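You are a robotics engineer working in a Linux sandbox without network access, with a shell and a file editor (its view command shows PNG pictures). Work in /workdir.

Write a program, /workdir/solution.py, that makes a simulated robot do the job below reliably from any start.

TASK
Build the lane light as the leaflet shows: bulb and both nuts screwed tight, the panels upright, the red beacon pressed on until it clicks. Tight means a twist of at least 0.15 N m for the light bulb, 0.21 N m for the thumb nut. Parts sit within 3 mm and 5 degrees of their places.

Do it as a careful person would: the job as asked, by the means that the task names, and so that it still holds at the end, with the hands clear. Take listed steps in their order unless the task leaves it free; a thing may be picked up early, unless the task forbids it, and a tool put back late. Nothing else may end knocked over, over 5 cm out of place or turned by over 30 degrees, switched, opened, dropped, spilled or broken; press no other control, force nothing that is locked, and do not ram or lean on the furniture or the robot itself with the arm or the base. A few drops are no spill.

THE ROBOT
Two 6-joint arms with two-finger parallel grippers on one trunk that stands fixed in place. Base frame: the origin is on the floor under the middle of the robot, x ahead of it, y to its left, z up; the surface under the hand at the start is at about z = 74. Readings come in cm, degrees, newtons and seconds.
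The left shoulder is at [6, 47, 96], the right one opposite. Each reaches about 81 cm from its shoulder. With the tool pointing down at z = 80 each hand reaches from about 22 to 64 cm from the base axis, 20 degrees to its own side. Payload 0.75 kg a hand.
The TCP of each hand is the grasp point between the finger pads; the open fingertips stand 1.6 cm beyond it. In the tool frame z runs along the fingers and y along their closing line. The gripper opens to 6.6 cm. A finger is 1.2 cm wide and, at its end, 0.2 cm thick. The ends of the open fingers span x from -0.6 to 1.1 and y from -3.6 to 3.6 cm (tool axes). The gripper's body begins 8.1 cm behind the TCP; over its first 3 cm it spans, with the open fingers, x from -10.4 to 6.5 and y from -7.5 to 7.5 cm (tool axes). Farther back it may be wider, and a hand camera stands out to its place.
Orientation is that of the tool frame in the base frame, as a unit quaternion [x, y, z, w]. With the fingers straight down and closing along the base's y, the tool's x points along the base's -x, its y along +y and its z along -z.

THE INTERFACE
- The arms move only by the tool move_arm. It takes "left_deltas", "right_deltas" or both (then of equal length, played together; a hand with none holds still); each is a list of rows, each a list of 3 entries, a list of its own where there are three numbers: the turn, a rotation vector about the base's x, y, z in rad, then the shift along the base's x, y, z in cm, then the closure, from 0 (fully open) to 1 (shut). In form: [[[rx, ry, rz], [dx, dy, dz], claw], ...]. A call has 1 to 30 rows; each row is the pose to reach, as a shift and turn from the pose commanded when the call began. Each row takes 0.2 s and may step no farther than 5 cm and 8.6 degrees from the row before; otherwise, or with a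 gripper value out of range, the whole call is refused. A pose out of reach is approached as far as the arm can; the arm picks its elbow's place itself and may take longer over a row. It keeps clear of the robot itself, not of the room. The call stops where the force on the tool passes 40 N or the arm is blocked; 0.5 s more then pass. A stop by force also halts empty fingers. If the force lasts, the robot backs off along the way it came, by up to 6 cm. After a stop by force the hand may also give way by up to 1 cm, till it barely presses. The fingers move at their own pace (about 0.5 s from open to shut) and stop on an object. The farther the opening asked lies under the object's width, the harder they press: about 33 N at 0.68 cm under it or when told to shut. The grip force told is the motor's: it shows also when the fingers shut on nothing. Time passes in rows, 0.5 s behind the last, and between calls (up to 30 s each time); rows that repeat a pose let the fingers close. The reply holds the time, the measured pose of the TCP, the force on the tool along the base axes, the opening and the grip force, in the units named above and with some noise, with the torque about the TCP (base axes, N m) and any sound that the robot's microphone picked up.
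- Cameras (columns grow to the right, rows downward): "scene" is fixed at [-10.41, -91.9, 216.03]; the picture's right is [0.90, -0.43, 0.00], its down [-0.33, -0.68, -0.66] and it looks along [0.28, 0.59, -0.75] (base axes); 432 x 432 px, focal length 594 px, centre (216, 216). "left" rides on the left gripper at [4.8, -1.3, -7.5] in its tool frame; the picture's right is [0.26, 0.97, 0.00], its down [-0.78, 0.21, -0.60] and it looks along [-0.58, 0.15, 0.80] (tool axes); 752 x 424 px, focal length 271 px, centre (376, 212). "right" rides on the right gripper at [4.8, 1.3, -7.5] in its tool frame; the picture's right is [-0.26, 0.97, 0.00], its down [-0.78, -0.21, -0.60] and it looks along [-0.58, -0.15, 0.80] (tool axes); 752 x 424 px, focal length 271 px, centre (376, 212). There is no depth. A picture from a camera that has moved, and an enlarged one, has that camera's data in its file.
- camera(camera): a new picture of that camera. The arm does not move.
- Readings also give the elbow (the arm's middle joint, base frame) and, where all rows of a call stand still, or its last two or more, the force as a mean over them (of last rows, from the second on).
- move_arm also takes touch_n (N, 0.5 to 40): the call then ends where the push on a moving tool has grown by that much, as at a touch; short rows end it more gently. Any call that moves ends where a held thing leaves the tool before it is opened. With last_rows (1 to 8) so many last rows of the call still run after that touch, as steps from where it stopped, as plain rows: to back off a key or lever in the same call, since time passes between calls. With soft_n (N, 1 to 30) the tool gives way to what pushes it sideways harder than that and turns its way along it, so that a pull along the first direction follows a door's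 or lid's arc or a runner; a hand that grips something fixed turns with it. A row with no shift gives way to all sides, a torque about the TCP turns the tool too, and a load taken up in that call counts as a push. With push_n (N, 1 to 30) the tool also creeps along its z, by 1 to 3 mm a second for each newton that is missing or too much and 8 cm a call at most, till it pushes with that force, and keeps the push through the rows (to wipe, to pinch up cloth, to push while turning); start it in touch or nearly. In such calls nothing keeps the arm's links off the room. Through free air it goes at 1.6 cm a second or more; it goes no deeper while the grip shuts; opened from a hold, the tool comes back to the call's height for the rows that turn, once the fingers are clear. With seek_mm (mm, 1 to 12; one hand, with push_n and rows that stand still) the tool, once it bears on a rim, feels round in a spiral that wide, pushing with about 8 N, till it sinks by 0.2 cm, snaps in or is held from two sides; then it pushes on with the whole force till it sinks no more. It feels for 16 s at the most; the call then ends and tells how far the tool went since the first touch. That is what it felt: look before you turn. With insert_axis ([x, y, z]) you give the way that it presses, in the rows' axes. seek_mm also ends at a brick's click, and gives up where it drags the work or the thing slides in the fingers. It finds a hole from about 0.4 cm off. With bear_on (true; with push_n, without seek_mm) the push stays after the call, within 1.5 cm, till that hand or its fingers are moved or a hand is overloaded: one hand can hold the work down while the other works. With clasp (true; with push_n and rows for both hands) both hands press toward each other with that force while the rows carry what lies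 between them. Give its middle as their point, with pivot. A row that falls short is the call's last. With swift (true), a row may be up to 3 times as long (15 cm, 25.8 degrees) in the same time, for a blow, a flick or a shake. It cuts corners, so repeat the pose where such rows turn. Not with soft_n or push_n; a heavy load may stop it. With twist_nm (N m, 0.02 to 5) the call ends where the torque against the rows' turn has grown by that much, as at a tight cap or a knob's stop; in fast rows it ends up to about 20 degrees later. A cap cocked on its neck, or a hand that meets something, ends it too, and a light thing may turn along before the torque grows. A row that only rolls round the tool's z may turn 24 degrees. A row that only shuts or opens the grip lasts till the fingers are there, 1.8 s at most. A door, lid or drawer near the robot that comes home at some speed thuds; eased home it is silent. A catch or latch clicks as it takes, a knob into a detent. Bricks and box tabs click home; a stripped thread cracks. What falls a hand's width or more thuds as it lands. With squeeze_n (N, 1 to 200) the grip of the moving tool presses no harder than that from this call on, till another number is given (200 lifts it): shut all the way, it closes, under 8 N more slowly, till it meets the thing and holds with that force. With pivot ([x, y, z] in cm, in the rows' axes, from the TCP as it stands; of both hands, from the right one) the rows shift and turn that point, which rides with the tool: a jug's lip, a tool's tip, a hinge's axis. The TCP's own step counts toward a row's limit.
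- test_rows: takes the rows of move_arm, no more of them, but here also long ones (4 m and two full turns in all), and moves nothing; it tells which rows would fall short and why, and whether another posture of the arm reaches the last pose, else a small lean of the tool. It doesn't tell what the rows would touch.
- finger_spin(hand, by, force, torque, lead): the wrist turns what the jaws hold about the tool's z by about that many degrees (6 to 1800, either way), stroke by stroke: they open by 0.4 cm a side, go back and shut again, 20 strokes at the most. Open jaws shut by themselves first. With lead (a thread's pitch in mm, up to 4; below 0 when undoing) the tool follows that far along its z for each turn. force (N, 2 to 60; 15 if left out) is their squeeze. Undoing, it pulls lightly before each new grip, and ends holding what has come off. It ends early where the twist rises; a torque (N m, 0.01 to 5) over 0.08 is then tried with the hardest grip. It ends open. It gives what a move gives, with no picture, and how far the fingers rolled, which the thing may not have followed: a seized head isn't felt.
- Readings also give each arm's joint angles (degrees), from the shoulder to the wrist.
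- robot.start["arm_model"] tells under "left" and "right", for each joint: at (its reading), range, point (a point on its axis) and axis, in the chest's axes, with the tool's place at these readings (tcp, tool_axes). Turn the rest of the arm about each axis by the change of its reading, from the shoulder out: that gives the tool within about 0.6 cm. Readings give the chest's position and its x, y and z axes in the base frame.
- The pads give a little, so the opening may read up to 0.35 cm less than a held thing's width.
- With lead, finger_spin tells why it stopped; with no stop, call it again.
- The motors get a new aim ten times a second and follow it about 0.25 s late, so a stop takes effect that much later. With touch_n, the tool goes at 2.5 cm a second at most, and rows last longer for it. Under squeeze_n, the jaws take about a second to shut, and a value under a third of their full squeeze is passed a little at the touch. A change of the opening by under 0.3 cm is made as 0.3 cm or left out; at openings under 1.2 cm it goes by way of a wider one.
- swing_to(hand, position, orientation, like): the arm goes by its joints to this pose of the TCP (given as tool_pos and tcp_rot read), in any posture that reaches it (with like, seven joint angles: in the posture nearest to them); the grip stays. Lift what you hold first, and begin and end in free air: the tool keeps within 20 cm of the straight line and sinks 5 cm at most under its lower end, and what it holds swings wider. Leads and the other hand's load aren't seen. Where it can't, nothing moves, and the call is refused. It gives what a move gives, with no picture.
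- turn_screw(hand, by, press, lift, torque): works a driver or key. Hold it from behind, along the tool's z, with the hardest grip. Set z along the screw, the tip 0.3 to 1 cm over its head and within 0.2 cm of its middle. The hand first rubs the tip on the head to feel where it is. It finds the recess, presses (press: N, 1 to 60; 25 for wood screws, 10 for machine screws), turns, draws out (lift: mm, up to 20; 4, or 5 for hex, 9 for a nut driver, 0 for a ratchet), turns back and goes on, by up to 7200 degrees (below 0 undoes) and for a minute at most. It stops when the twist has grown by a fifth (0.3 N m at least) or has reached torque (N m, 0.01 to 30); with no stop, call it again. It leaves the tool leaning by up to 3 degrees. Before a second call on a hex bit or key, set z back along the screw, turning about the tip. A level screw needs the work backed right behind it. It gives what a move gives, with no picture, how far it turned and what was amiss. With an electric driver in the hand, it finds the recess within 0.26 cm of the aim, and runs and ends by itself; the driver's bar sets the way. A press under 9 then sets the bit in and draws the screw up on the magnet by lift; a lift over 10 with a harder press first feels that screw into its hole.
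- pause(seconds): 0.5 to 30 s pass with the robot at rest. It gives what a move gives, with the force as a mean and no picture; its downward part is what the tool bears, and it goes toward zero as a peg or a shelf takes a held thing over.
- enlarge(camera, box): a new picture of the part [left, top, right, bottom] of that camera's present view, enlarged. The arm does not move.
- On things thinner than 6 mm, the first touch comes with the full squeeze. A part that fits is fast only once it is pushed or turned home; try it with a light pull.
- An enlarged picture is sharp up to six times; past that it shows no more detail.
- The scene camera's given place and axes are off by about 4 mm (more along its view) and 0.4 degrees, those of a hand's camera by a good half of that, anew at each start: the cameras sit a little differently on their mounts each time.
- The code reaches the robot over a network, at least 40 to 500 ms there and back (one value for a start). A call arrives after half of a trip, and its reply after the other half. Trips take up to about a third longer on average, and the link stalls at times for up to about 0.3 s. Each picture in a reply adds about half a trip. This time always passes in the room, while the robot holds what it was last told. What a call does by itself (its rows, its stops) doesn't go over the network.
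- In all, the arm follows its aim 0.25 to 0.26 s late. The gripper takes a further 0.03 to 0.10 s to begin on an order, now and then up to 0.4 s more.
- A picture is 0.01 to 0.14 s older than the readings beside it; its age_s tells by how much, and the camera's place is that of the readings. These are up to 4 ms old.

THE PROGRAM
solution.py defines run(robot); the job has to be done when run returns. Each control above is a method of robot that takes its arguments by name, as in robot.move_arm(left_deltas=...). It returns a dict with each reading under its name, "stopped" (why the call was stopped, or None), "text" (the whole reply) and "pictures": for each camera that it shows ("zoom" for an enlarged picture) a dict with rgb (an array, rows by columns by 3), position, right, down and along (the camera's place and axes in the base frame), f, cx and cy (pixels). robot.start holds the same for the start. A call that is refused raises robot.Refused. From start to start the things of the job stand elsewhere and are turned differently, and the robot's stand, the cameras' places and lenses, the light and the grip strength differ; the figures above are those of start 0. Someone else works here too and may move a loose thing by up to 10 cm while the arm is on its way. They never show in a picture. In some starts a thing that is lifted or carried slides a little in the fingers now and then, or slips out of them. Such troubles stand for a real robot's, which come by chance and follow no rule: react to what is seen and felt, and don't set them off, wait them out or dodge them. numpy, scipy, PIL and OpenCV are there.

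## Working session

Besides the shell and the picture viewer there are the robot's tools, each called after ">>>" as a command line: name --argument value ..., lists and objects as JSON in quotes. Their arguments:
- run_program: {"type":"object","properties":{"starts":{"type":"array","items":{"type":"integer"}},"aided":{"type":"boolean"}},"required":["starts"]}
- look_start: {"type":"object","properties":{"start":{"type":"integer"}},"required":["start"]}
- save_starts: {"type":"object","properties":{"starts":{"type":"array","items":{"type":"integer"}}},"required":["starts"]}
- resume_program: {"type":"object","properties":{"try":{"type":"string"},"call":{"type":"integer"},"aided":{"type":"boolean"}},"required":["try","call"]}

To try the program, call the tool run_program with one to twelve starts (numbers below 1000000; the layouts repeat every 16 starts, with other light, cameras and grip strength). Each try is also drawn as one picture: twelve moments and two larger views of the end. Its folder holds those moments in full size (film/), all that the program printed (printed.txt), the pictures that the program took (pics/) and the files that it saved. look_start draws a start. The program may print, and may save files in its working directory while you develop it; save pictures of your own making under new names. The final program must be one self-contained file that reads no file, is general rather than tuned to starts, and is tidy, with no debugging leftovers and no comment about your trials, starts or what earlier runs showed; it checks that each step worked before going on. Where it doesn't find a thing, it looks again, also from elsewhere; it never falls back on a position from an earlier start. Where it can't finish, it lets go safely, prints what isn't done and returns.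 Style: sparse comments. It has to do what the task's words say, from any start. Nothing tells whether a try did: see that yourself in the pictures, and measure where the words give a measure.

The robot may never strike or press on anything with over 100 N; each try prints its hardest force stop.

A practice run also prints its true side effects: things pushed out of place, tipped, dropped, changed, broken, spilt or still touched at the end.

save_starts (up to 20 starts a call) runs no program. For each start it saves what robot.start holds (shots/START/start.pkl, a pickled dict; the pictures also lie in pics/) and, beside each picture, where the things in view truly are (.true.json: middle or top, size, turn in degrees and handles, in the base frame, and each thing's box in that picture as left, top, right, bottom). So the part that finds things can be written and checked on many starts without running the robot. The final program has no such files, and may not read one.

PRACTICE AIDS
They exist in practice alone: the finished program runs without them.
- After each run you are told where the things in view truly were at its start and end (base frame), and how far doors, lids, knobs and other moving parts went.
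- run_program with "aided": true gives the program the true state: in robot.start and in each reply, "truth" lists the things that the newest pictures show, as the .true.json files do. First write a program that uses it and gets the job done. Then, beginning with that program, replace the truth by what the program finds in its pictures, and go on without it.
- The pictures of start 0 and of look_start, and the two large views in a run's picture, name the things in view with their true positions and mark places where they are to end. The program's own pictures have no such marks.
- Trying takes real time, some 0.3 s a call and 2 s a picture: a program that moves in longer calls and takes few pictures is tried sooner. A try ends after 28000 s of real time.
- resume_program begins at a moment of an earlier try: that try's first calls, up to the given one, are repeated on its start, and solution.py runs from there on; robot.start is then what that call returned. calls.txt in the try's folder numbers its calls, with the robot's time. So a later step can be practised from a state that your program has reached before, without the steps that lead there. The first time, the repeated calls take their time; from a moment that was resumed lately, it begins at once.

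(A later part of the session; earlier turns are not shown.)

View /tmp/m.png

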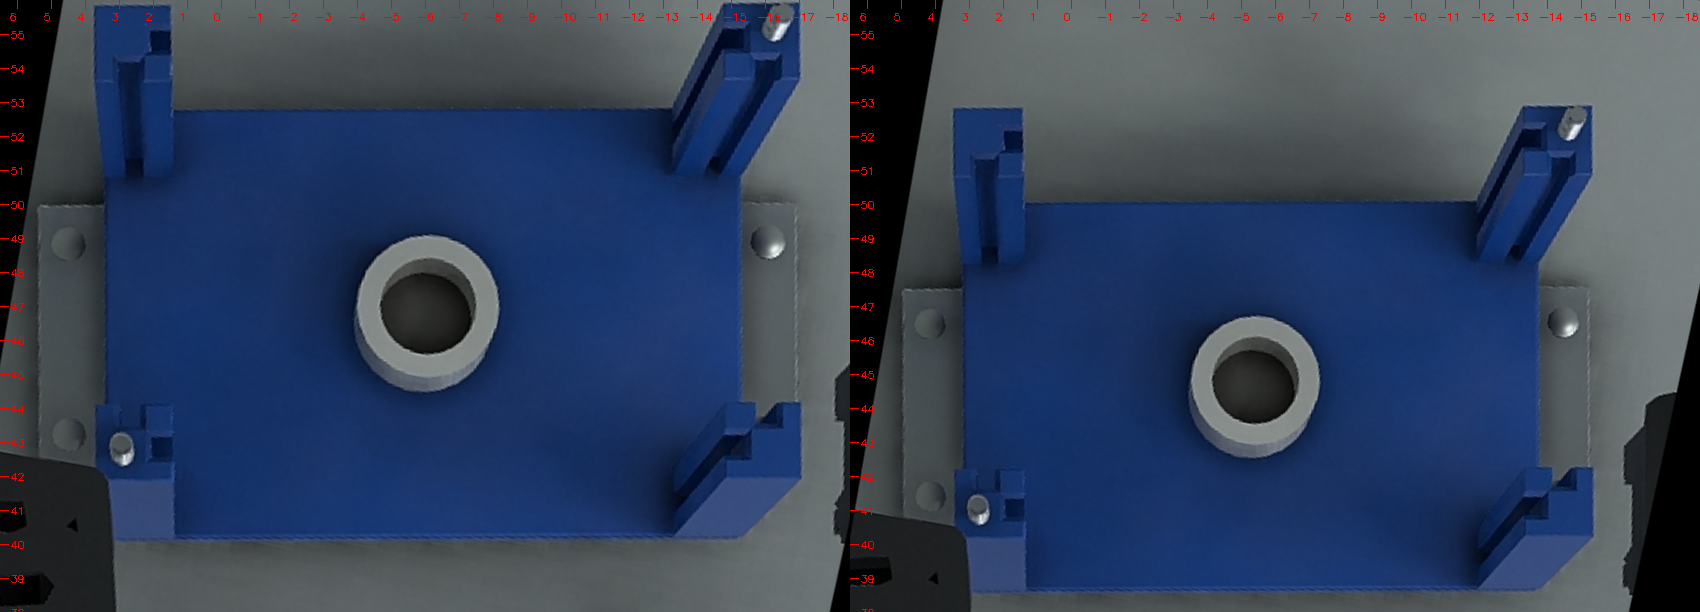

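```bash
cd /workdir; mkdir -p src; cat > src/a_geom.py <<'E'
import itertools

import cv2
import numpy as np
from scipy.optimize import least_squares
from scipy.spatial.transform import Rotation

TABLE = 74.0
UP = np.array([0.0, 0.0, 1.0])
DOWN = np.diag([-1.0, 1.0, -1.0])
rad, deg, norm = np.radians, np.degrees, np.linalg.norm


# ---------------------------------------------------------------- geometry

def unit(v):
    v = np.asarray(v, float)
    return v / np.maximum(norm(v, axis=-1, keepdims=True), 1e-12)


def rot(v):
    return cv2.Rodrigues(np.asarray(v, float).reshape(3))[0]


def rotvec(R):
    return Rotation.from_matrix(R).as_rotvec()


def rot_z(degrees):
    return rot([0, 0, rad(degrees)])


def rot_y(degrees):
    return rot([0, rad(degrees), 0])


def pose(p=(0, 0, 0), R=None):
    T = np.eye(4)
    T[:3, 3] = p
    if R is not None:
        T[:3, :3] = R
    return T


def flat(x, y, yaw=0.0, z=TABLE):
    return pose((x, y, z), rot_z(yaw))


def inv(T):
    return pose(-T[:3, :3].T @ T[:3, 3], T[:3, :3].T)


def apply(T, P):
    return np.asarray(P, float) @ T[:3, :3].T + T[:3, 3]


def shifted(T, d):
    return pose(T[:3, 3] + d, T[:3, :3])


def raised(T, h):
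    return shifted(T, UP * h)


def turned(T, v, about):
    R = rot(v)
    return pose(about + R @ (T[:3, 3] - about), R @ T[:3, :3])


def nudged(T, x):
    return pose(T[:3, 3] + x[:3], rot(x[3:6]) @ T[:3, :3])


def between(A, B):
    """Shift and turn, in the outer axes, that take pose A to pose B."""
    return np.r_[B[:3, 3] - A[:3, 3], rotvec(B[:3, :3] @ A[:3, :3].T)]


def yaw_of(T):
    return deg(np.arctan2(T[1, 0] - T[0, 1], T[0, 0] + T[1, 1]))


def lean_of(T):
    return deg(np.arccos(np.clip(T[2, 2], -1, 1)))


def wrap(a, period=360.0):
    return (a + period / 2) % period - period / 2


def skew(v):
    return np.array([[0, -v[2], v[1]], [v[2], 0, -v[0]], [-v[1], v[0], 0]])
E
cat > src/b_shape.py <<'E'
from a_geom import *


# ---------------------------------------------------------------- shapes

NOTHING, BLUE, GREEN, RED, BRASS, WOOD, WHITE, METAL, HOLE, FINGER = range(10)


class Shape:
    """A part made of boxes, turned profiles and balls, in its own frame."""

    def __init__(self, boxes=(), turned=(), balls=(), vague=None):
        self.lo = np.array([b[0] for b in boxes], float).reshape(-1, 3)
        self.hi = np.array([b[1] for b in boxes], float).reshape(-1, 3)
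        self.box_paint = np.array([b[2] for b in boxes], int)
        self.bands = np.array([(*xy, *a[:2], *b[:2], b[2]) for xy, profile in turned
                               for a, b in zip(profile, profile[1:])], float).reshape(-1, 7)
        self.balls = balls
        self.vague = vague

    def cast(self, eye, rays):
        """Distance to, and paint of, the first surface that each ray meets."""
        depths, paints = [np.full((len(rays), 1), 1e4)], [[NOTHING]]
        rays = np.where(np.abs(rays) < 1e-9, 1e-9, rays)
        if len(self.lo):
            a, b = (self.lo - eye) / rays[:, None], (self.hi - eye) / rays[:, None]
            near, far = np.minimum(a, b).max(2), np.maximum(a, b).min(2)
            depths.append(np.where((near < far) & (near > 0), near, np.inf))
            paints.append(self.box_paint)
        if len(self.bands):
            x, y, r0, z0, r1, z1, paint = self.bands.T
            ex, ey, (dx, dy, dz) = eye[0] - x, eye[1] - y, rays.T[:, :, None]
            level = np.abs(z1 - z0) < 1e-6
            t = (z0 - eye[2]) / dz
            ring = (np.hypot(ex + t * dx, ey + t * dy) - r0) / np.where(level, r1 - r0, 1)
            best = np.where(level & (ring >= 0) & (ring <= 1) & (t > 0), t, np.inf)
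            height = np.where(level, 1, z1 - z0)
            slope = (r1 - r0) / height
            r_eye = r0 + slope * (eye[2] - z0)
            a = dx * dx + dy * dy - (slope * dz) ** 2 + 1e-12
            b = ex * dx + ey * dy - r_eye * slope * dz
            disc = b * b - a * (ex * ex + ey * ey - r_eye ** 2)
            for sign in (-1, 1):
                t = (-b + sign * np.sqrt(np.maximum(disc, 0))) / a
                part = (eye[2] + t * dz - z0) / height
                best = np.where(~level & (disc > 0) & (part >= 0) & (part <= 1) & (t > 0) & (t < best), t, best)
            depths.append(best)
            paints.append(paint)
        for centre, radius, paint in self.balls:
            b = rays @ (np.array(centre) - eye)
            disc = b * b - norm(np.array(centre) - eye) ** 2 + radius ** 2
            depths.append(np.where((disc > 0) & (b > 0), b - np.sqrt(np.abs(disc)), np.inf)[:, None])
            paints.append([paint])
        depths = np.hstack(depths)
        return depths.min(1), np.concatenate(paints).astype(int)[depths.argmin(1)]

    def outline(self, eye, step):
        """Points and tangents of all edges and contours, `step` radians apart as seen from eye."""
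        points, tangents = [], []

        def line(a, b):
            n = int(np.clip(norm(unit(a - eye) - unit(b - eye)) / step, 2, 90))
            points.append(a + np.outer((np.arange(n) + 0.5) / n, b - a))
            tangents.append(np.tile(unit(b - a), (n, 1)))

        def circle(centre, radius, e1, e2):
            n = int(np.clip(6.3 * radius / norm(centre - eye) / step, 14, 120))
            angle = (np.arange(n)[:, None] + 0.3) * 2 * np.pi / n
            points.append(centre + radius * (np.cos(angle) * e1 + np.sin(angle) * e2))
            tangents.append(np.cos(angle) * e2 - np.sin(angle) * e1)

        for ends in zip(self.lo, self.hi):
            for axis, i, j in itertools.product(range(3), (0, 1), (0, 1)):
                a = ends[0].copy()
                a[axis - 1], a[axis - 2] = ends[i][axis - 1], ends[j][axis - 2]
                b = a.copy()
                b[axis] = ends[1][axis]
                line(a, b)
        rims = {(x, y, r, z) for x, y, r0, z0, r1, z1, _ in self.bands for r, z in ((r0, z0), (r1, z1)) if r > 0}
        for x, y, r, z in sorted(rims):
            circle(np.array([x, y, z]), r, *np.eye(3)[:2])
        for x, y, r0, z0, r1, z1, _ in self.bands:
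            if abs(z1 - z0) > 0.25:
                r_eye = r0 + (r1 - r0) * (eye[2] - z0) / (z1 - z0)
                off = np.hypot(eye[0] - x, eye[1] - y)
                for side in (-1, 1) if abs(r_eye) < off else ():
                    angle = np.arctan2(eye[1] - y, eye[0] - x) + side * np.arccos(r_eye / off)
                    c, s = np.cos(angle), np.sin(angle)
                    line(np.array([x + r0 * c, y + r0 * s, z0]), np.array([x + r1 * c, y + r1 * s, z1]))
        for centre, radius, _ in self.balls:
            sight = np.array(centre) - eye
            k = radius ** 2 / (sight @ sight)
            e1 = unit(np.cross(sight, [0.31, 0.57, 0.76]))
            circle(centre - k * sight, radius * np.sqrt(1 - k), e1, np.cross(unit(sight), e1))
        points, tangents = np.vstack(points), np.vstack(tangents)
        keep = ~self.vague(points) if self.vague else slice(None)
        return points[keep], tangents[keep]
E
cat > src/d_vision.py <<'E'
from c_parts import *


# ---------------------------------------------------------------- pictures

HUES = {BLUE: 0, GREEN: 1, RED: 2, BRASS: 3, WOOD: 3}


def hues(rgb):
    """How blue, green, red and yellow each white-balanced colour is."""
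    r, g, b = np.moveaxis(rgb, -1, 0)
    return np.stack([(b - np.maximum(r, 0.8 * g)) / (b + r + 14), (g - np.maximum(r, 0.9 * b)) / (g + r + 14),
                     (r - np.maximum(g, b)) / (r + g + 14), (0.5 * (r + g) - b) / (0.5 * (r + g) + b + 14)], -1)


def balance(rgb):
    """Channel gains that make the table a neutral grey of 128."""
    pixels = rgb[::3, ::3].reshape(-1, 3).astype(float) + 1
    light = pixels.mean(1)
    plain = (np.ptp(pixels, axis=1) < 0.3 * light) & (light > 0.55 * np.percentile(light, 90))
    return 128 / np.median(pixels[plain] if plain.sum() > 50 else pixels, axis=0)


class Picture:
    def __init__(self, data, gains=None):
        self.gains = balance(data["rgb"]) if gains is None else gains
        self.rgb = cv2.GaussianBlur((data["rgb"] * self.gains).astype(np.float32), (0, 0), 0.7)
        self.f, self.centre = float(data["f"]), np.array([data["cx"], data["cy"]], float)
        self.size = np.array(self.rgb.shape[1::-1])
        axes = np.array([data["right"], data["down"], data["along"]], float).T
        self.told = pose(data["position"], Rotation.from_matrix(axes).as_matrix())

    def pixel(self, P):
        return self.centre + self.f * P[..., :2] / np.maximum(P[..., 2:], 0.1)

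    def ray(self, uv):
        xy = (np.asarray(uv, float) - self.centre) / self.f
        return unit(np.concatenate([xy, np.ones_like(xy[..., :1])], -1))

    def within(self, uv, margin=0):
        return ((uv > margin) & (uv < self.size - margin)).all(-1)

    def colour(self, uv):
        grid = (uv - 0.5).astype(np.float32).reshape(len(uv), -1, 2)
        return cv2.remap(self.rgb, grid, None, cv2.INTER_LINEAR,
                         borderMode=cv2.BORDER_REPLICATE).reshape(uv.shape[:-1] + (3,))


def cast(things, rays):
    """First hit of camera rays among (shape, pose in the camera) pairs: distance, paint, index."""
    hits = [shape.cast(inv(T)[:3, 3], rays @ T[:3, :3]) for shape, T in things]
    depth, paint = np.array([h[0] for h in hits]), np.array([h[1] for h in hits])
    first = depth.argmin(0)
    return depth.min(0), paint[first, np.arange(len(rays))], first


class Edges:
    """The edges of one part that a picture should show, with the paints on their two sides."""

    def __init__(self, picture, shape, T, others=(), spacing=5.0, clear=3.0):
        self.picture = picture
        points, tangents = shape.outline(inv(T)[:3, 3], spacing / picture.f)
        P = apply(T, points)
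        uv = picture.pixel(P)
        along = picture.pixel(apply(T, points + 0.01 * tangents)) - uv
        keep = picture.within(uv, 4) & (P[:, 2] > 2) & (norm(along, axis=1) > 0.0012 * picture.f / norm(P, axis=1))
        points, P, uv, normal = points[keep], P[keep], uv[keep], unit(along[keep])[:, ::-1] * [1, -1]
        things = [(shape, T), *others]
        sides = np.array([-clear, -0.3, 0.3, clear])
        probes = picture.ray(uv + sides[:, None, None] * normal).reshape(-1, 3)
        depth, paint, owner = (a.reshape(4, -1) for a in cast(things, probes))
        far = norm(P, axis=1)
        own = ((owner[1:3] == 0) & (depth[1:3] < far + 1.5)).any(0)
        keep = own & (paint[1] != paint[2]) & (paint[0] != paint[3]) & (paint != FINGER).all(0)
        keep &= cast(things, unit(P))[0] > far - 0.25
        self.points, self.normal, self.paints = points[keep], normal[keep], paint[1:3, keep].T
        self.wanted = np.zeros((len(self.points), 4))
        for paint, channel in HUES.items():
            self.wanted[:, channel] += 1.0 * (self.paints[:, 1] == paint) - (self.paints[:, 0] == paint)
        self.tinted = np.abs(self.wanted).sum(1) > 0

    def strength(self, uv, offsets):
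        """How well the picture shows each edge (0 to 1) when it is moved by these pixel offsets."""
        at = uv[:, None] + offsets
        a, b = (self.picture.colour(at + s * self.normal[:, None]) for s in (-2.5, 2.5))
        tint = np.einsum("nok,nk->no", hues(b) - hues(a), self.wanted) / 0.35
        light = np.abs(np.log((b.sum(-1) + 30) / (a.sum(-1) + 30))) / 0.2
        return np.where(self.tinted[:, None], np.clip(tint, 0, 1), 0.6 * np.clip(light, 0, 1)) * self.picture.within(at)

    def search(self, T, reach):
        """The three likeliest places of each edge along its normal, and their weights."""
        self.uv = self.picture.pixel(apply(T, self.points))
        steps = np.arange(-int(reach) - 4, int(reach) + 5.0)
        profile = self.picture.colour(self.uv[:, None] + steps[:, None] * self.normal[:, None])
        slope = norm(profile[:, 2:] - profile[:, :-2], axis=2)
        left, mid, right = slope[:, 1:-3], slope[:, 2:-2], slope[:, 3:-1]
        tint = hues(profile)
        tint = np.einsum("nok,nk->no", tint[:, 6:] + tint[:, 5:-1] - tint[:, :-6] - tint[:, 1:-5], self.wanted) / 2
        light = mid / (norm(profile[:, 3:-3], axis=2) + 25)
        score = np.where(self.tinted[:, None], np.clip((tint - 0.1) / 0.25, 0, 1) * np.clip(light / 0.06, 0, 1),
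                         0.7 * np.clip((light - 0.022) / 0.06, 0, 1))
        score = score * (mid >= left) * (mid > right) * (1 + 0.05 * light)
        offset = steps[3:-3] + np.clip(0.5 * (left - right) / np.minimum(left + right - 2 * mid, -1e-6), -0.5, 0.5)
        best = np.argsort(-score, axis=1)[:, :3]
        self.found, self.score = np.take_along_axis(offset, best, 1), np.take_along_axis(score, best, 1)

    def misfit(self, T, scale):
        """Residuals in pixels, robust weights, and the Jacobian for a nudge of T."""
        P = apply(T, self.points)
        error = ((self.picture.pixel(P) - self.uv) * self.normal).sum(1)[:, None] - self.found
        weight = self.score / (1 + (error / scale) ** 2) ** 2
        pick = np.arange(len(P)), weight.argmax(1)
        grad = np.c_[self.normal, -(self.normal * P[:, :2]).sum(1) / P[:, 2]] * self.picture.f / P[:, 2:]
        return error[pick], weight[pick], np.c_[grad, np.cross(P - T[:3, 3], grad)]


class Fit:
    def __init__(self, T, info=np.zeros((6, 6)), share=0.0, count=0):
        self.T, self.info, self.share, self.count = T, info, share, count


def fit(pictures, shape, start, prior, others=(), reaches=(10, 6, 4, 2.5), mean=None):
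    """Pose of a part in the camera; `prior` is the information matrix about `mean`."""
    T, mean = start, start if mean is None else mean
    for reach in reaches:
        sets = [Edges(p, shape, T, others, spacing=7.0 if reach > 5 else 5.0) for p in pictures]
        sets = [e for e in sets if len(e.points) > 3]
        if not sets:
            return Fit(T)
        zoom = [1 + 0.4 * max(0, e.picture.f / pictures[0].f - 1) * (reach > 3) for e in sets]
        for e, k in zip(sets, zoom):
            e.search(T, reach * k)
        for shrink in (0.7, 0.55, 0.45, 0.4, 0.4):
            parts = [e.misfit(T, reach * shrink * k) for e, k in zip(sets, zoom)]
            error, weight, J = (np.concatenate(a) for a in zip(*parts))
            weight = weight / (0.6 * reach) ** 2
            info = (J.T * weight) @ J
            T = nudged(T, -np.linalg.solve(info + prior, (J.T * weight) @ error + prior @ between(mean, T)))
    good = (np.abs(error) < 1.3) & (weight > 0.01)
    return Fit(T, info, good.mean(), int(good.sum()))


def slide(picture, shape, T, others, reach, tries=3):
    """Poses, turned about the camera by up to `reach` pixels, at which the part's edges match best."""
    edges = Edges(picture, shape, T, others, spacing=9.0)
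    if len(edges.points) < 6:
        return [T]
    uv = picture.pixel(apply(T, edges.points))
    grid = np.arange(-reach, reach + 1.0, 2.5)
    offsets = np.stack(np.meshgrid(grid, grid), -1).reshape(-1, 2)
    score, out = edges.strength(uv, offsets).mean(0), []
    for _ in range(tries):
        best = offsets[score.argmax()]
        turn = np.cross(picture.ray(uv.mean(0)), picture.ray(uv.mean(0) + best))
        out.append(turned(T, turn, np.zeros(3)))
        score[norm(offsets - best, axis=1) < 9] = -1
    return out
E
cat > src/c_parts.py <<'E'
from b_shape import *

def make_lamp(X=6.3,Y=9.3,W=2.0,H=11.6,F=0.6,RO=2.05,RI=1.38,SH=3.4,SX=5.6,SY=8.6,ST=13.2,SR=0.3):
    posts=[]
    for sx in (-1,1):
        for sy in (-1,1):
            c=np.array([sx*(X-W/2),sy*(Y-W/2)])
            posts.append(((*(c-W/2),F),(*(c+W/2),H),BLUE))
    def vague(P):
        ax,ay=np.abs(P[:,0]),np.abs(P[:,1])
        return (P[:,2]>H-0.3)&(P[:,2]<H+0.01)&(ax<X-0.3)&(ay<Y-0.3)|(P[:,2]<0.05)
    return Shape([((-X,-Y,0),(X,Y,F),BLUE)]+posts,
        [((0,0),[(RO,F),(RO,SH,WHITE),(RI,SH,WHITE),(RI,1,HOLE),(0,1,HOLE)])]+
        [((s*SX,-s*SY),[(SR,H),(SR,ST,METAL),(0,ST,METAL)]) for s in (-1,1)],vague=vague)
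LAMP=make_lamp()
E
cat > tools/dv.py <<'E'
import sys,pickle,json
sys.path.insert(0,'/workdir/src')
from d_vision import *
np.set_printoptions(precision=2,suppress=True,linewidth=200)
def loadpic(f):
    p=json.load(open(f+'.json'));p={k:np.array(v) for k,v in p.items()};p['rgb']=cv2.imread(f+'.png')[...,::-1].copy();return p
def draw(pic,shape,T,others=(),k=1,im=None):
    if im is None: im=cv2.resize(np.clip(pic.rgb,0,255).astype(np.uint8),None,fx=k,fy=k,interpolation=cv2.INTER_CUBIC)
    e=Edges(pic,shape,T,others)
    if len(e.points)>3:
        e.search(T,3); r,w,_=e.misfit(T,1)
        for uv,a,b in zip(e.uv,r,w):
            cv2.circle(im,tuple(((uv*k-.5)*16).astype(int)),int(16*max(1,k*.6)),(0,255,0) if abs(a)<1.3 and b>.02 else (255,0,0),-1,cv2.LINE_AA,4)
    return im
def sheet(ims,cols,name='/tmp/m.png',sc=1):
    h=max(i.shape[0] for i in ims);w=max(i.shape[1] for i in ims)
    M=np.zeros((h*((len(ims)+cols-1)//cols),w*cols,3),np.uint8)
    for n,i in enumerate(ims): M[n//cols*h:n//cols*h+i.shape[0],n%cols*w:n%cols*w+i.shape[1]]=i
    if sc!=1: M=cv2.resize(M,None,fx=sc,fy=sc,interpolation=cv2.INTER_AREA)
    cv2.imwrite(name,M[...,::-1])
E
cat > /tmp/t1.py <<'E'
import sys;sys.path.insert(0,'/workdir/tools')
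from dv import *
import time
L=pickle.load(open('runs/005_start7/log.pkl','rb'))
W=flat(42,26)
prior=np.diag([1/4,1/4,1/4,100,100,100.])
ims=[];res=[]
for i,l in enumerate(L):
    pic=Picture(l['pic'],None if l['box'] is None else g); g=pic.gains
    T0=inv(pic.told)@W
    t=time.time()
    if l['box'] is None or i==1:
        f=max((fit([pic],LAMP,T,prior) for T in slide(pic,LAMP,T0,(),40)),key=lambda f:f.count)
    else: f=fit([pic],LAMP,f.T,prior*100)
    Wl=pic.told@f.T; C=W@inv(f.T); d=between(pic.told,C)
    print(i,l['cam'],l['box'] is not None,round(f.share,2),f.count,Wl[:3,3],'camerr',d[:3],deg(d[3:]),round(time.time()-t,2))
    ims.append(draw(pic,LAMP,f.T)); res.append((l['pic'],g,f.T))
pickle.dump(res,open('/tmp/res7.pkl','wb'))
sheet([ims[i] for i in (1,2,3,11,13,15)],2)
E
python3 /tmp/t1.py
```

```text
0 scene False 0.96 78 [41.14 26.52 74.48] camerr [-0.08  0.95  0.16] [-0.5  -0.15 -0.38] 0.1
1 scene True 0.86 210 [41.27 26.68 74.13] camerr [1.89 3.49 3.45] [-1.69  0.87 -0.47] 0.13
2 left False 0.84 163 [40.8  25.17 76.21] camerr [ 0.53  2.06 -2.31] [-2.07 -1.33 -2.68] 0.1
3 left False 0.9 185 [40.96 25.12 76.04] camerr [ 0.34  1.89 -1.84] [-2.51 -1.2  -2.73] 0.09
4 left False 0.89 218 [40.96 25.15 76.21] camerr [ 0.63  1.48 -2.11] [-2.14 -0.88 -3.  ] 0.1
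5 left False 0.91 223 [40.97 25.16 76.24] camerr [ 0.66  1.45 -2.15] [-2.12 -0.85 -3.05] 0.1
6 left False 0.88 218 [40.98 25.15 76.18] camerr [ 0.6   1.34 -2.08] [-1.91 -1.01 -3.19] 0.11
7 left False 0.91 228 [40.96 25.11 76.22] camerr [ 0.66  1.46 -2.14] [-2.07 -0.97 -3.01] 0.11
8 left False 0.92 228 [40.92 25.07 76.2 ] camerr [ 0.71  1.42 -2.12] [-1.95 -1.   -3.08] 0.13
9 left True 0.98 189 [41.07 24.97 76.53] camerr [ 0.7   1.59 -2.5 ] [-2.03 -0.69 -2.77] 0.03
10 left False 0.87 67 [40.98 24.22 76.25] camerr [ 0.61  2.55 -2.56] [-2.25 -2.19 -2.58] 0.07
11 left True 0.99 67 [40.95 24.21 76.46] camerr [ 0.74  2.53 -2.76] [-2.2  -1.98 -2.67] 0.02
12 left False 0.53 76 [41.03 27.6  73.62] camerr [-0.33 -1.28  0.58] [-0.83 -1.92 -2.35] 0.09
13 left True 0.29 31 [41.06 27.61 73.63] camerr [-0.37 -1.31  0.56] [-0.8  -1.86 -2.51] 0.02
14 left False 0.32 82 [41.69 25.53 74.57] camerr [-0.67  1.78 -0.78] [-2.55 -2.35 -2.64] 0.11
15 left False 0.67 149 [40.98 25.93 76.13] camerr [ 0.32  2.21 -2.35] [-3.58 -1.4  -2.12] 0.1
```

View /tmp/m.png

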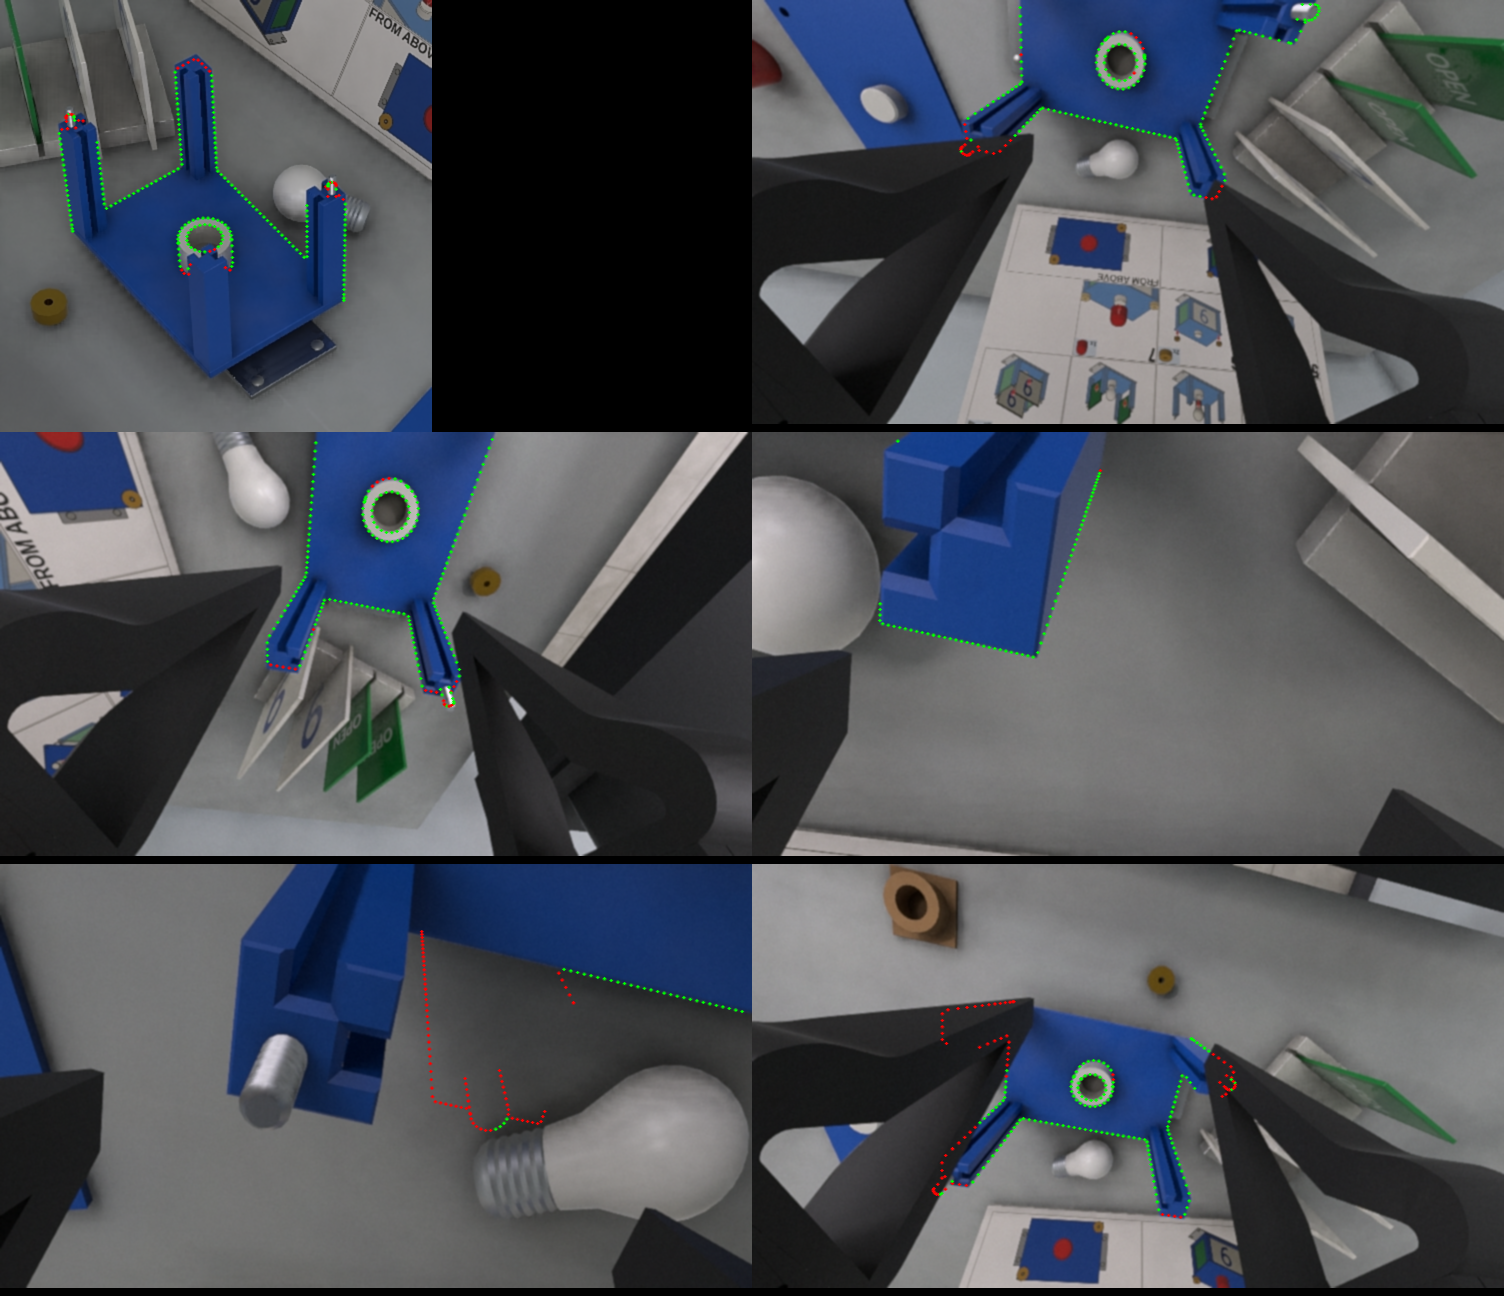

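```bash
cd /workdir; cat > src/e_kin.py <<'E'
from d_vision import *


# ---------------------------------------------------------------- kinematics

JOINTS = [0, 1, 3, 4, 5, 6]


class Chain:
    """Forward and inverse kinematics of one arm, with angles in degrees."""

    def __init__(self, model, chest):
        at = np.array(model["at"])[JOINTS]
        self.limits = np.array(model["range"])[JOINTS]
        self.axes = unit(np.array(model["axis"])[JOINTS])
        self.points = np.array(model["point"])[JOINTS] + chest
        self.tool = pose(np.array(model["tcp"]) + chest, Rotation.from_matrix(np.array(model["tool_axes"]).T).as_matrix())
        self.tool, self.axes, self.points = self.frames(-at)
        self.axes = np.round(self.axes)
        self.tool[:3, :3] = np.round(self.tool[:3, :3])
        self.shoulder = self.points[1]
        self.points[:, 1] = self.tool[1, 3] = self.shoulder[1]
        self.upper, self.fore = (self.points[b] - self.points[a] for a, b in ((1, 2), (2, 4)))
        self.hand = norm(self.tool[:3, 3] - self.points[4])

    def frames(self, q):
        T, axes, points = np.eye(4), [], []
        for axis, point, angle in zip(self.axes, self.points, rad(q)):
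            axes.append(T[:3, :3] @ axis)
            points.append(apply(T, point))
            R = rot(axis * angle)
            T = T @ pose(point - R @ point, R)
        return T @ self.tool, np.array(axes), np.array(points)

    def forward(self, q):
        return self.frames(q)[0]

    def stretch(self, T):
        return norm(T[:3, 3] - self.hand * T[:3, 2] - self.shoulder)

    def solve(self, T, longest=59.6, margin=4.0):
        """Elbow-up, wrist-unflipped joint angles for a tool pose, or None."""
        wrist = T[:3, 3] - self.hand * T[:3, 2] - self.shoulder
        d, a, b = norm(wrist), norm(self.upper), norm(self.fore)
        if not 18 < d < longest:
            return None
        heading = np.arctan2(wrist[1], wrist[0])
        rise = np.arcsin(wrist[2] / d) + np.arccos((a * a + d * d - b * b) / (2 * a * d))
        bend = np.pi - np.arccos((a * a + b * b - d * d) / (2 * a * b))
        shoulder = np.arctan2(self.upper[2], self.upper[0]) - rise
        elbow = np.arctan2(self.fore[2], self.fore[0]) - (rise - bend) - shoulder
        R = (rot(UP * heading) @ rot([0, shoulder + elbow, 0])).T @ T[:3, :3] @ self.tool[:3, :3].T
        sign = np.sign(self.fore[0]) if abs(self.fore[0]) > abs(self.fore[2]) else 0
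        return R, heading, shoulder, elbow, sign
E
python3 - <<'E'
import sys;sys.path.insert(0,'/workdir/tools')
from dv import *
from e_kin import *
d=pickle.load(open('shots/0/start.pkl','rb'))
for h in ('left','right'):
    c=Chain(d['arm_model'][h],np.array(d['chest position']))
    print(c.axes,c.points,c.tool,c.hand,c.upper,c.fore,sep='\n')
E
```

```text
[[ 0.  0. -1.]
 [ 0.  1.  0.]
 [ 0.  1. -0.]
 [ 0.  0. -1.]
 [-0.  1. -0.]
 [-0. -0. -1.]]
[[  5.99  47.01  91.2 ]
 [  5.99  47.01  96.  ]
 [ 11.94  47.01 126.  ]
 [ 11.94  47.01 146.  ]
 [ 11.94  47.01 156.01]
 [ 11.95  47.01 166.48]]
[[  1.     0.    -0.    11.94]
 [ -0.     1.     0.    47.01]
 [  0.    -0.     1.   175.98]
 [  0.     0.     0.     1.  ]]
19.972165652073844
[ 5.95  0.   30.  ]
[ 0.    0.   30.01]
[[0. 0. 1.]
 [0. 1. 0.]
 [0. 1. 0.]
 [0. 0. 1.]
 [0. 1. 0.]
 [0. 0. 1.]]
[[  5.99 -46.99  91.19]
 [  5.99 -46.99  96.  ]
 [ 11.94 -46.99 126.  ]
 [ 11.94 -46.99 146.  ]
 [ 11.94 -46.99 156.  ]
 [ 11.94 -46.99 166.48]]
[[  1.    -0.    -0.    11.94]
 [  0.     1.     0.   -46.99]
 [  0.    -0.     1.   175.97]
 [  0.     0.     0.     1.  ]]
19.97297561720209
[ 5.95  0.   30.  ]
[-0.    0.   30.01]
```

```bash
cd /workdir; python3 - <<'E'
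s=open('src/e_kin.py').read()
a=s.index("        R = (rot(UP * heading)")
s=s[:a]+'''        R = (rot(UP * heading) @ rot([0, shoulder + elbow, 0])).T @ T[:3, :3]
        s = self.axes[0, 2]
        q = deg([s * heading, shoulder, elbow, s * np.arctan2(R[1, 2], R[0, 2]),
                 np.arccos(np.clip(R[2, 2], -1, 1)), s * np.arctan2(R[2, 1], -R[2, 0])])
        fits = (q > self.limits[:, 0] + margin).all() and (q < self.limits[:, 1] - margin).all()
        return q if fits and q[4] > 8 + margin else None
'''
open('src/e_kin.py','w').write(s)
E
cat > tools/build.py <<'E'
import re,sys,glob
out=[]
for f in sys.argv[1:]:
    s=open(f).read()
    s=re.sub(r'^from [a-z]_\w+ import \*\n+','',s,flags=re.M)
    out.append(s.strip('\n')+'\n')
open('/workdir/solution.py','w').write('\n\n'.join(out))
E
cat > /tmp/x1.py <<'E'
import pickle
CAM={'left':([4.8,-1.3,-7.5],[-0.23,0.06,1.07]),'right':([4.8,1.3,-7.5],[-0.23,-0.06,1.07])}
class B:
    def __init__(s,robot):
        s.r=robot;s.last=robot.start;s.log=[];s.claw={'left':0,'right':0}
        s.ch={h:Chain(robot.start['arm_model'][h],np.array(robot.start['chest position'])) for h in s.claw}
    def T(s,h): return pose(s.last[h+'_tool_pos'],Rotation.from_quat(s.last[h+'_tcp_rot']).as_matrix())
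    def q(s,h): return np.array(s.last[h+'_joint angles'])[JOINTS]
    def rows(s,h,ds,**k):
        s.last=s.r.move_arm(**{h+'_deltas':[[list(d[3:]),list(d[:3]),s.claw[h]] for d in ds]},**k)
        if s.last['stopped']: print('STOP',s.last['stopped'])
    def goq(s,h,q):
        c=s.ch[h];q0=s.q(h)
        P=[c.forward(q0+(q-q0)*t) for t in np.linspace(0,1,200)]
        keep=[P[0]]
        for T in P[1:]:
            d=between(keep[-1],T)
            if norm(d[:3])>3.2 or deg(norm(d[3:]))>6.3 or T is P[-1]: keep.append(T)
        for i in range(0,len(keep)-1,20):
            s.rows(h,[between(keep[i],T) for T in keep[i+1:i+21]])
    def snap(s,cam,box=None,tag=''):
        r=s.r.camera(camera=cam) if box is None else s.r.enlarge(camera=cam,box=[float(b) for b in box])
        p=r['pictures'][cam if box is None else 'zoom']
        s.log.append(dict(tag=tag,cam=cam,box=box,pic=p,read={k:v for k,v in s.last.items() if k not in('pictures','arm_model','text')}))
        return p
def run(robot):
    b=B(robot); rng=np.random.default_rng(0)
    t={x['name']:x for x in robot.start['truth']}
    C={30.2:(52,6),31.5:(47,-6),30.1:(47,10)}[t['light bulb']['centre'][0]]; C=np.array([*C,78.])
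    home={'left':pose([32,38,108],rot_z(-20)@DOWN),'right':pose([32,-38,108],rot_z(20)@DOWN)}
    for h in home: b.goq(h,b.ch[h].solve(home[h]))
    p=Picture(b.snap('scene',tag='scene')); uv=p.pixel(apply(inv(p.told),C)); b.snap('scene',[*(uv-54),*(uv+54)],'scene')
    for h in home:
        for claw in (0,0.33,0.6,0.93):
            b.claw[h]=claw; b.rows(h,[np.zeros(6)]*3)
            b.snap(h,tag='finger'); b.snap(h,[251,120,501,261],tag='finger')
        V=[]
        while len(V)<22:
            az,tilt,roll=rng.uniform(0,360),rng.uniform(0,55),rng.uniform(-180,180)
            R=rot_z(az)@rot_y(tilt)@rot_z(roll)@DOWN
            cam=C-rng.uniform(24,38)*R@unit(CAM[h][1]+np.array([0,rng.uniform(-.4,.4),0]))
            T=pose(cam-R@CAM[h][0],R); q=b.ch[h].solve(T,59)
            if q is not None and T[2,3]>95 and abs(q[3])<100 and T[0,3]>18: V.append(q)
        V.sort(key=lambda q:q[5])
        for q in V:
            b.goq(h,q); b.snap(h,tag='view')
        T0=b.T(h)
        for name,ax in (('x',0),('y',1),('z',2),('rz',5)):
            for dither in (0,1):
                out=[]
                for sgn in [1]*4+[-1]*5:
                    d=np.zeros(6);d[ax]=sgn*(0.1 if ax<3 else rad(.4))
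                    w=np.array([.4,.4,.4,.012,.012,.012])
                    b.rows(h,[d+w*k for k in (1,-1,.7,-.7,.4,-.4,.2,-.2,0)] if dither else [d])
                    e=between(T0,b.T(h)); out.append(round(float(e[ax]*10 if ax<3 else deg(e[ax])),2))
                open('steps.txt','a').write(f'{h} {name} {dither} {out}\n'); T0=b.T(h)
        b.claw[h]=0; b.goq(h,b.ch[h].solve(home[h]))
    pickle.dump(b.log,open('log.pkl','wb'))
E
python3 tools/build.py src/a_geom.py src/b_shape.py src/c_parts.py src/d_vision.py src/e_kin.py /tmp/x1.py; python3 - <<'E'
import sys;sys.path.insert(0,'/workdir/tools')
from dv import *
from e_kin import *
d=pickle.load(open('shots/0/start.pkl','rb'))
for h in ('left','right'):
    c=Chain(d['arm_model'][h],np.array(d['chest position']))
    q=np.array([20,10,70,30,60,-100.]);print(c.solve(c.forward(q)))
E
```

```text
[ 20.01   9.99  70.01  29.99  60.   -99.99]
[  20.   10.   70.   30.   60. -100.]
```

>>> run_program --starts '[2,3,4]' --aided true

```text
start 2: the program ran to its end; ended at 497 s after 264 calls; force stops 0; side effects: none; picture: runs/006_start2/film.png
truly, at the start (base frame, cm): side panel middle [53.4, 29.4, 79.9], turned -55.0 degrees; number panel middle [60.8, 34.6, 79.9], turned -55.0 degrees; side panel middle [57.1, 32.0, 79.9], turned -55.0 degrees; number panel middle [64.5, 37.1, 79.9], turned -55.0 degrees; lamp roof middle [53.9, -19.7, 75.2], turned 178.0 degrees; light bulb middle [30.2, -3.7, 75.9], turned -150.0 degrees; thumb nut middle [38.4, 1.1, 74.7], turned -171.0 degrees; thumb nut middle [32.5, -20.1, 74.7], turned -26.0 degrees; red beacon middle [50.6, -36.3, 76.4], turned -171.0 degrees; bulb holder middle [38.0, -10.0, 75.0], turned -90.0 degrees
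truly, at the end (base frame, cm): side panel middle [53.4, 29.4, 79.9], turned -55.0 degrees; number panel middle [60.8, 34.6, 79.9], turned -55.0 degrees; side panel middle [57.1, 32.0, 79.9], turned -55.0 degrees; number panel middle [64.5, 37.1, 79.9], turned -55.0 degrees; lamp roof middle [53.9, -19.7, 75.2], turned 178.0 degrees; light bulb middle [30.2, -3.7, 75.9], turned -150.0 degrees; thumb nut middle [38.4, 1.1, 74.7], turned -171.0 degrees; thumb nut middle [32.5, -20.1, 74.7], turned -26.0 degrees; red beacon middle [50.6, -36.3, 76.4], turned -171.0 degrees; panel rack middle [59.1, 33.4, 75.0], turned -55.0 degrees; bulb holder middle [38.0, -10.0, 75.0], turned -90.0 degrees

start 3: the program ran to its end; ended at 371 s after 265 calls; force stops 0; side effects: none; picture: runs/006_start3/film.png
truly, at the start (base frame, cm): side panel middle [46.9, 25.7, 79.9], turned -113.0 degrees; number panel middle [55.2, 22.2, 79.9], turned -113.0 degrees; side panel middle [51.1, 23.9, 79.9], turned -113.0 degrees; number panel middle [59.4, 20.4, 79.9], turned -113.0 degrees; lamp roof middle [65.7, -32.9, 75.2], turned 90.0 degrees; light bulb middle [31.5, 1.1, 75.9], turned -161.0 degrees; thumb nut middle [35.0, -12.4, 74.7], turned 23.0 degrees; thumb nut middle [51.7, -39.4, 74.7], turned 82.0 degrees; red beacon middle [35.7, -34.9, 76.4], turned 12.0 degrees; bulb holder middle [33.0, -25.0, 75.0], turned -90.0 degrees; panel rack middle [53.4, 23.0, 75.0], turned -113.0 degrees
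truly, at the end (base frame, cm): side panel middle [46.9, 25.7, 79.9], turned -113.0 degrees; number panel middle [55.2, 22.2, 79.9], turned -113.0 degrees; side panel middle [51.1, 23.9, 79.9], turned -113.0 degrees; number panel middle [59.4, 20.4, 79.9], turned -113.0 degrees; lamp roof middle [65.7, -32.9, 75.2], turned 90.0 degrees; light bulb middle [31.5, 1.1, 75.9], turned -161.0 degrees; thumb nut middle [35.0, -12.4, 74.7], turned 23.0 degrees; thumb nut middle [51.7, -39.4, 74.7], turned 82.0 degrees; red beacon middle [35.7, -34.9, 76.4], turned 12.0 degrees; bulb holder middle [33.0, -25.0, 75.0], turned -90.0 degrees; panel rack middle [53.4, 23.0, 75.0], turned -113.0 degrees

start 4: the program ran to its end; ended at 410 s after 265 calls; force stops 0; side effects: none; picture: runs/006_start4/film.png
truly, at the start (base frame, cm): side panel middle [37.2, 34.1, 79.9], turned -90.0 degrees; number panel middle [46.2, 34.1, 79.9], turned -90.0 degrees; side panel middle [41.7, 34.1, 79.9], turned -90.0 degrees; number panel middle [50.7, 34.0, 79.9], turned -90.0 degrees; lamp roof middle [51.6, -18.8, 75.2], turned -130.0 degrees; light bulb middle [30.1, 8.1, 75.9], turned -173.0 degrees; thumb nut middle [28.6, -2.0, 74.7], turned -127.0 degrees; thumb nut middle [42.8, -38.4, 74.7], turned -152.0 degrees; red beacon middle [30.6, -25.4, 76.4], turned -10.0 degrees; bulb holder middle [33.0, -10.0, 75.0], turned -90.0 degrees; panel rack middle [44.2, 34.1, 75.0], turned -90.0 degrees
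truly, at the end (base frame, cm): side panel middle [37.2, 34.1, 79.9], turned -90.0 degrees; number panel middle [46.2, 34.1, 79.9], turned -90.0 degrees; side panel middle [41.7, 34.1, 79.9], turned -90.0 degrees; number panel middle [50.7, 34.0, 79.9], turned -90.0 degrees; lamp roof middle [51.6, -18.8, 75.2], turned -130.0 degrees; light bulb middle [30.1, 8.1, 75.9], turned -173.0 degrees; thumb nut middle [28.6, -2.0, 74.7], turned -127.0 degrees; thumb nut middle [42.8, -38.4, 74.7], turned -152.0 degrees; red beacon middle [30.6, -25.4, 76.4], turned -10.0 degrees; panel rack middle [44.2, 34.1, 75.0], turned -90.0 degrees; bulb holder middle [33.0, -10.0, 75.0], turned -90.0 degrees
```

```bash
cd /workdir; cat runs/006_start2/steps.txt; head -8 runs/006_start3/steps.txt
```

```text
left x 0 [0.0, 1.5, 2.4, 3.0, 3.6, 3.6, 3.5, 2.5, 2.6]
left x 1 [-2.0, -1.4, 0.1, 1.3, 0.0, -0.5, -2.0, -2.6, -4.7]
left y 0 [1.2, 1.7, 2.1, 3.1, 3.1, 3.0, 2.7, 2.3, 2.3]
left y 1 [-1.3, -1.3, -0.1, 1.4, 0.7, -1.0, -2.4, -3.0, -3.9]
left z 0 [0.0, 1.1, 2.4, 3.0, 3.0, 3.0, 3.0, 3.2, 3.2]
left z 1 [-9.4, -10.5, -11.7, -8.3, -7.7, -9.9, -7.4, -8.7, -12.9]
left rz 0 [0.35, 0.63, 0.87, 1.42, 1.5, 1.18, 0.9, 0.0, -0.27]
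left rz 1 [0.22, 0.69, 1.25, 1.6, 0.95, 0.8, 0.42, -0.14, -0.46]
right x 0 [0.1, 0.0, 0.0, 0.1, 0.1, -0.1, -0.1, -0.1, -1.2]
right x 1 [-0.9, 2.1, 2.1, 3.1, 2.3, 1.0, 0.4, -0.6, -1.8]
right y 0 [0.0, 0.5, 2.6, 3.3, 3.1, 3.1, 2.2, 2.0, -0.2]
right y 1 [1.3, 1.5, 3.5, 4.0, 2.7, 0.5, 0.1, -1.1, -1.5]
right z 0 [0.0, 0.0, -0.4, -0.5, -0.5, -0.5, -0.5, -0.5, -0.5]
right z 1 [0.3, -0.2, 0.0, 1.8, -0.4, -0.8, -1.0, 0.7, 0.2]
right rz 0 [0.36, 0.76, 1.31, 1.61, 1.61, 1.16, 0.69, 0.69, 0.06]
right rz 1 [0.1, 0.3, 0.94, 1.07, 1.08, 0.44, 0.04, -0.33, -0.59]
left x 0 [0.6, 0.7, 2.1, 3.5, 3.7, 3.7, 3.8, 2.6, 2.2]
left x 1 [-1.4, -0.2, 0.8, 1.7, 1.1, -0.3, -0.9, -2.3, -2.9]
left y 0 [-0.1, -0.2, 0.4, 1.6, 1.6, 1.6, 1.6, 1.1, 0.3]
left y 1 [-1.0, -0.2, 1.0, 2.1, 1.1, -0.3, -0.7, -2.1, -3.6]
left z 0 [0.0, -0.1, -0.1, -0.2, -0.2, -0.2, -0.2, -0.2, 0.0]
left z 1 [0.1, 0.7, 1.6, 2.5, 2.5, 1.4, 0.9, -0.7, -0.7]
left rz 0 [0.25, 0.55, 1.42, 1.42, 1.42, 1.11, 0.89, 0.59, 0.15]
left rz 1 [0.22, 0.51, 0.58, 1.07, 0.78, 0.3, 0.19, -0.39, -0.74]
```

```bash
cd /workdir
python3 - <<'E'
import sys;sys.path.insert(0,'/workdir/tools')
from dv import *
L=pickle.load(open('runs/006_start3/log.pkl','rb'))
F=[l for l in L if l['tag']=='finger']
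print([(l['cam'],l['read'][l['cam']+'_finger_gap']) for l in F[::2]])
sheet([np.clip(255*(F[i]['pic']['rgb']/255)**.6*1.2,0,255).astype(np.uint8) for i in (0,1,4,5,6,7)],2)
E
```

```text
[('left', 6.6), ('left', 4.4), ('left', 2.6), ('left', 0.4), ('right', 6.6), ('right', 4.4), ('right', 2.6), ('right', 0.4)]
```

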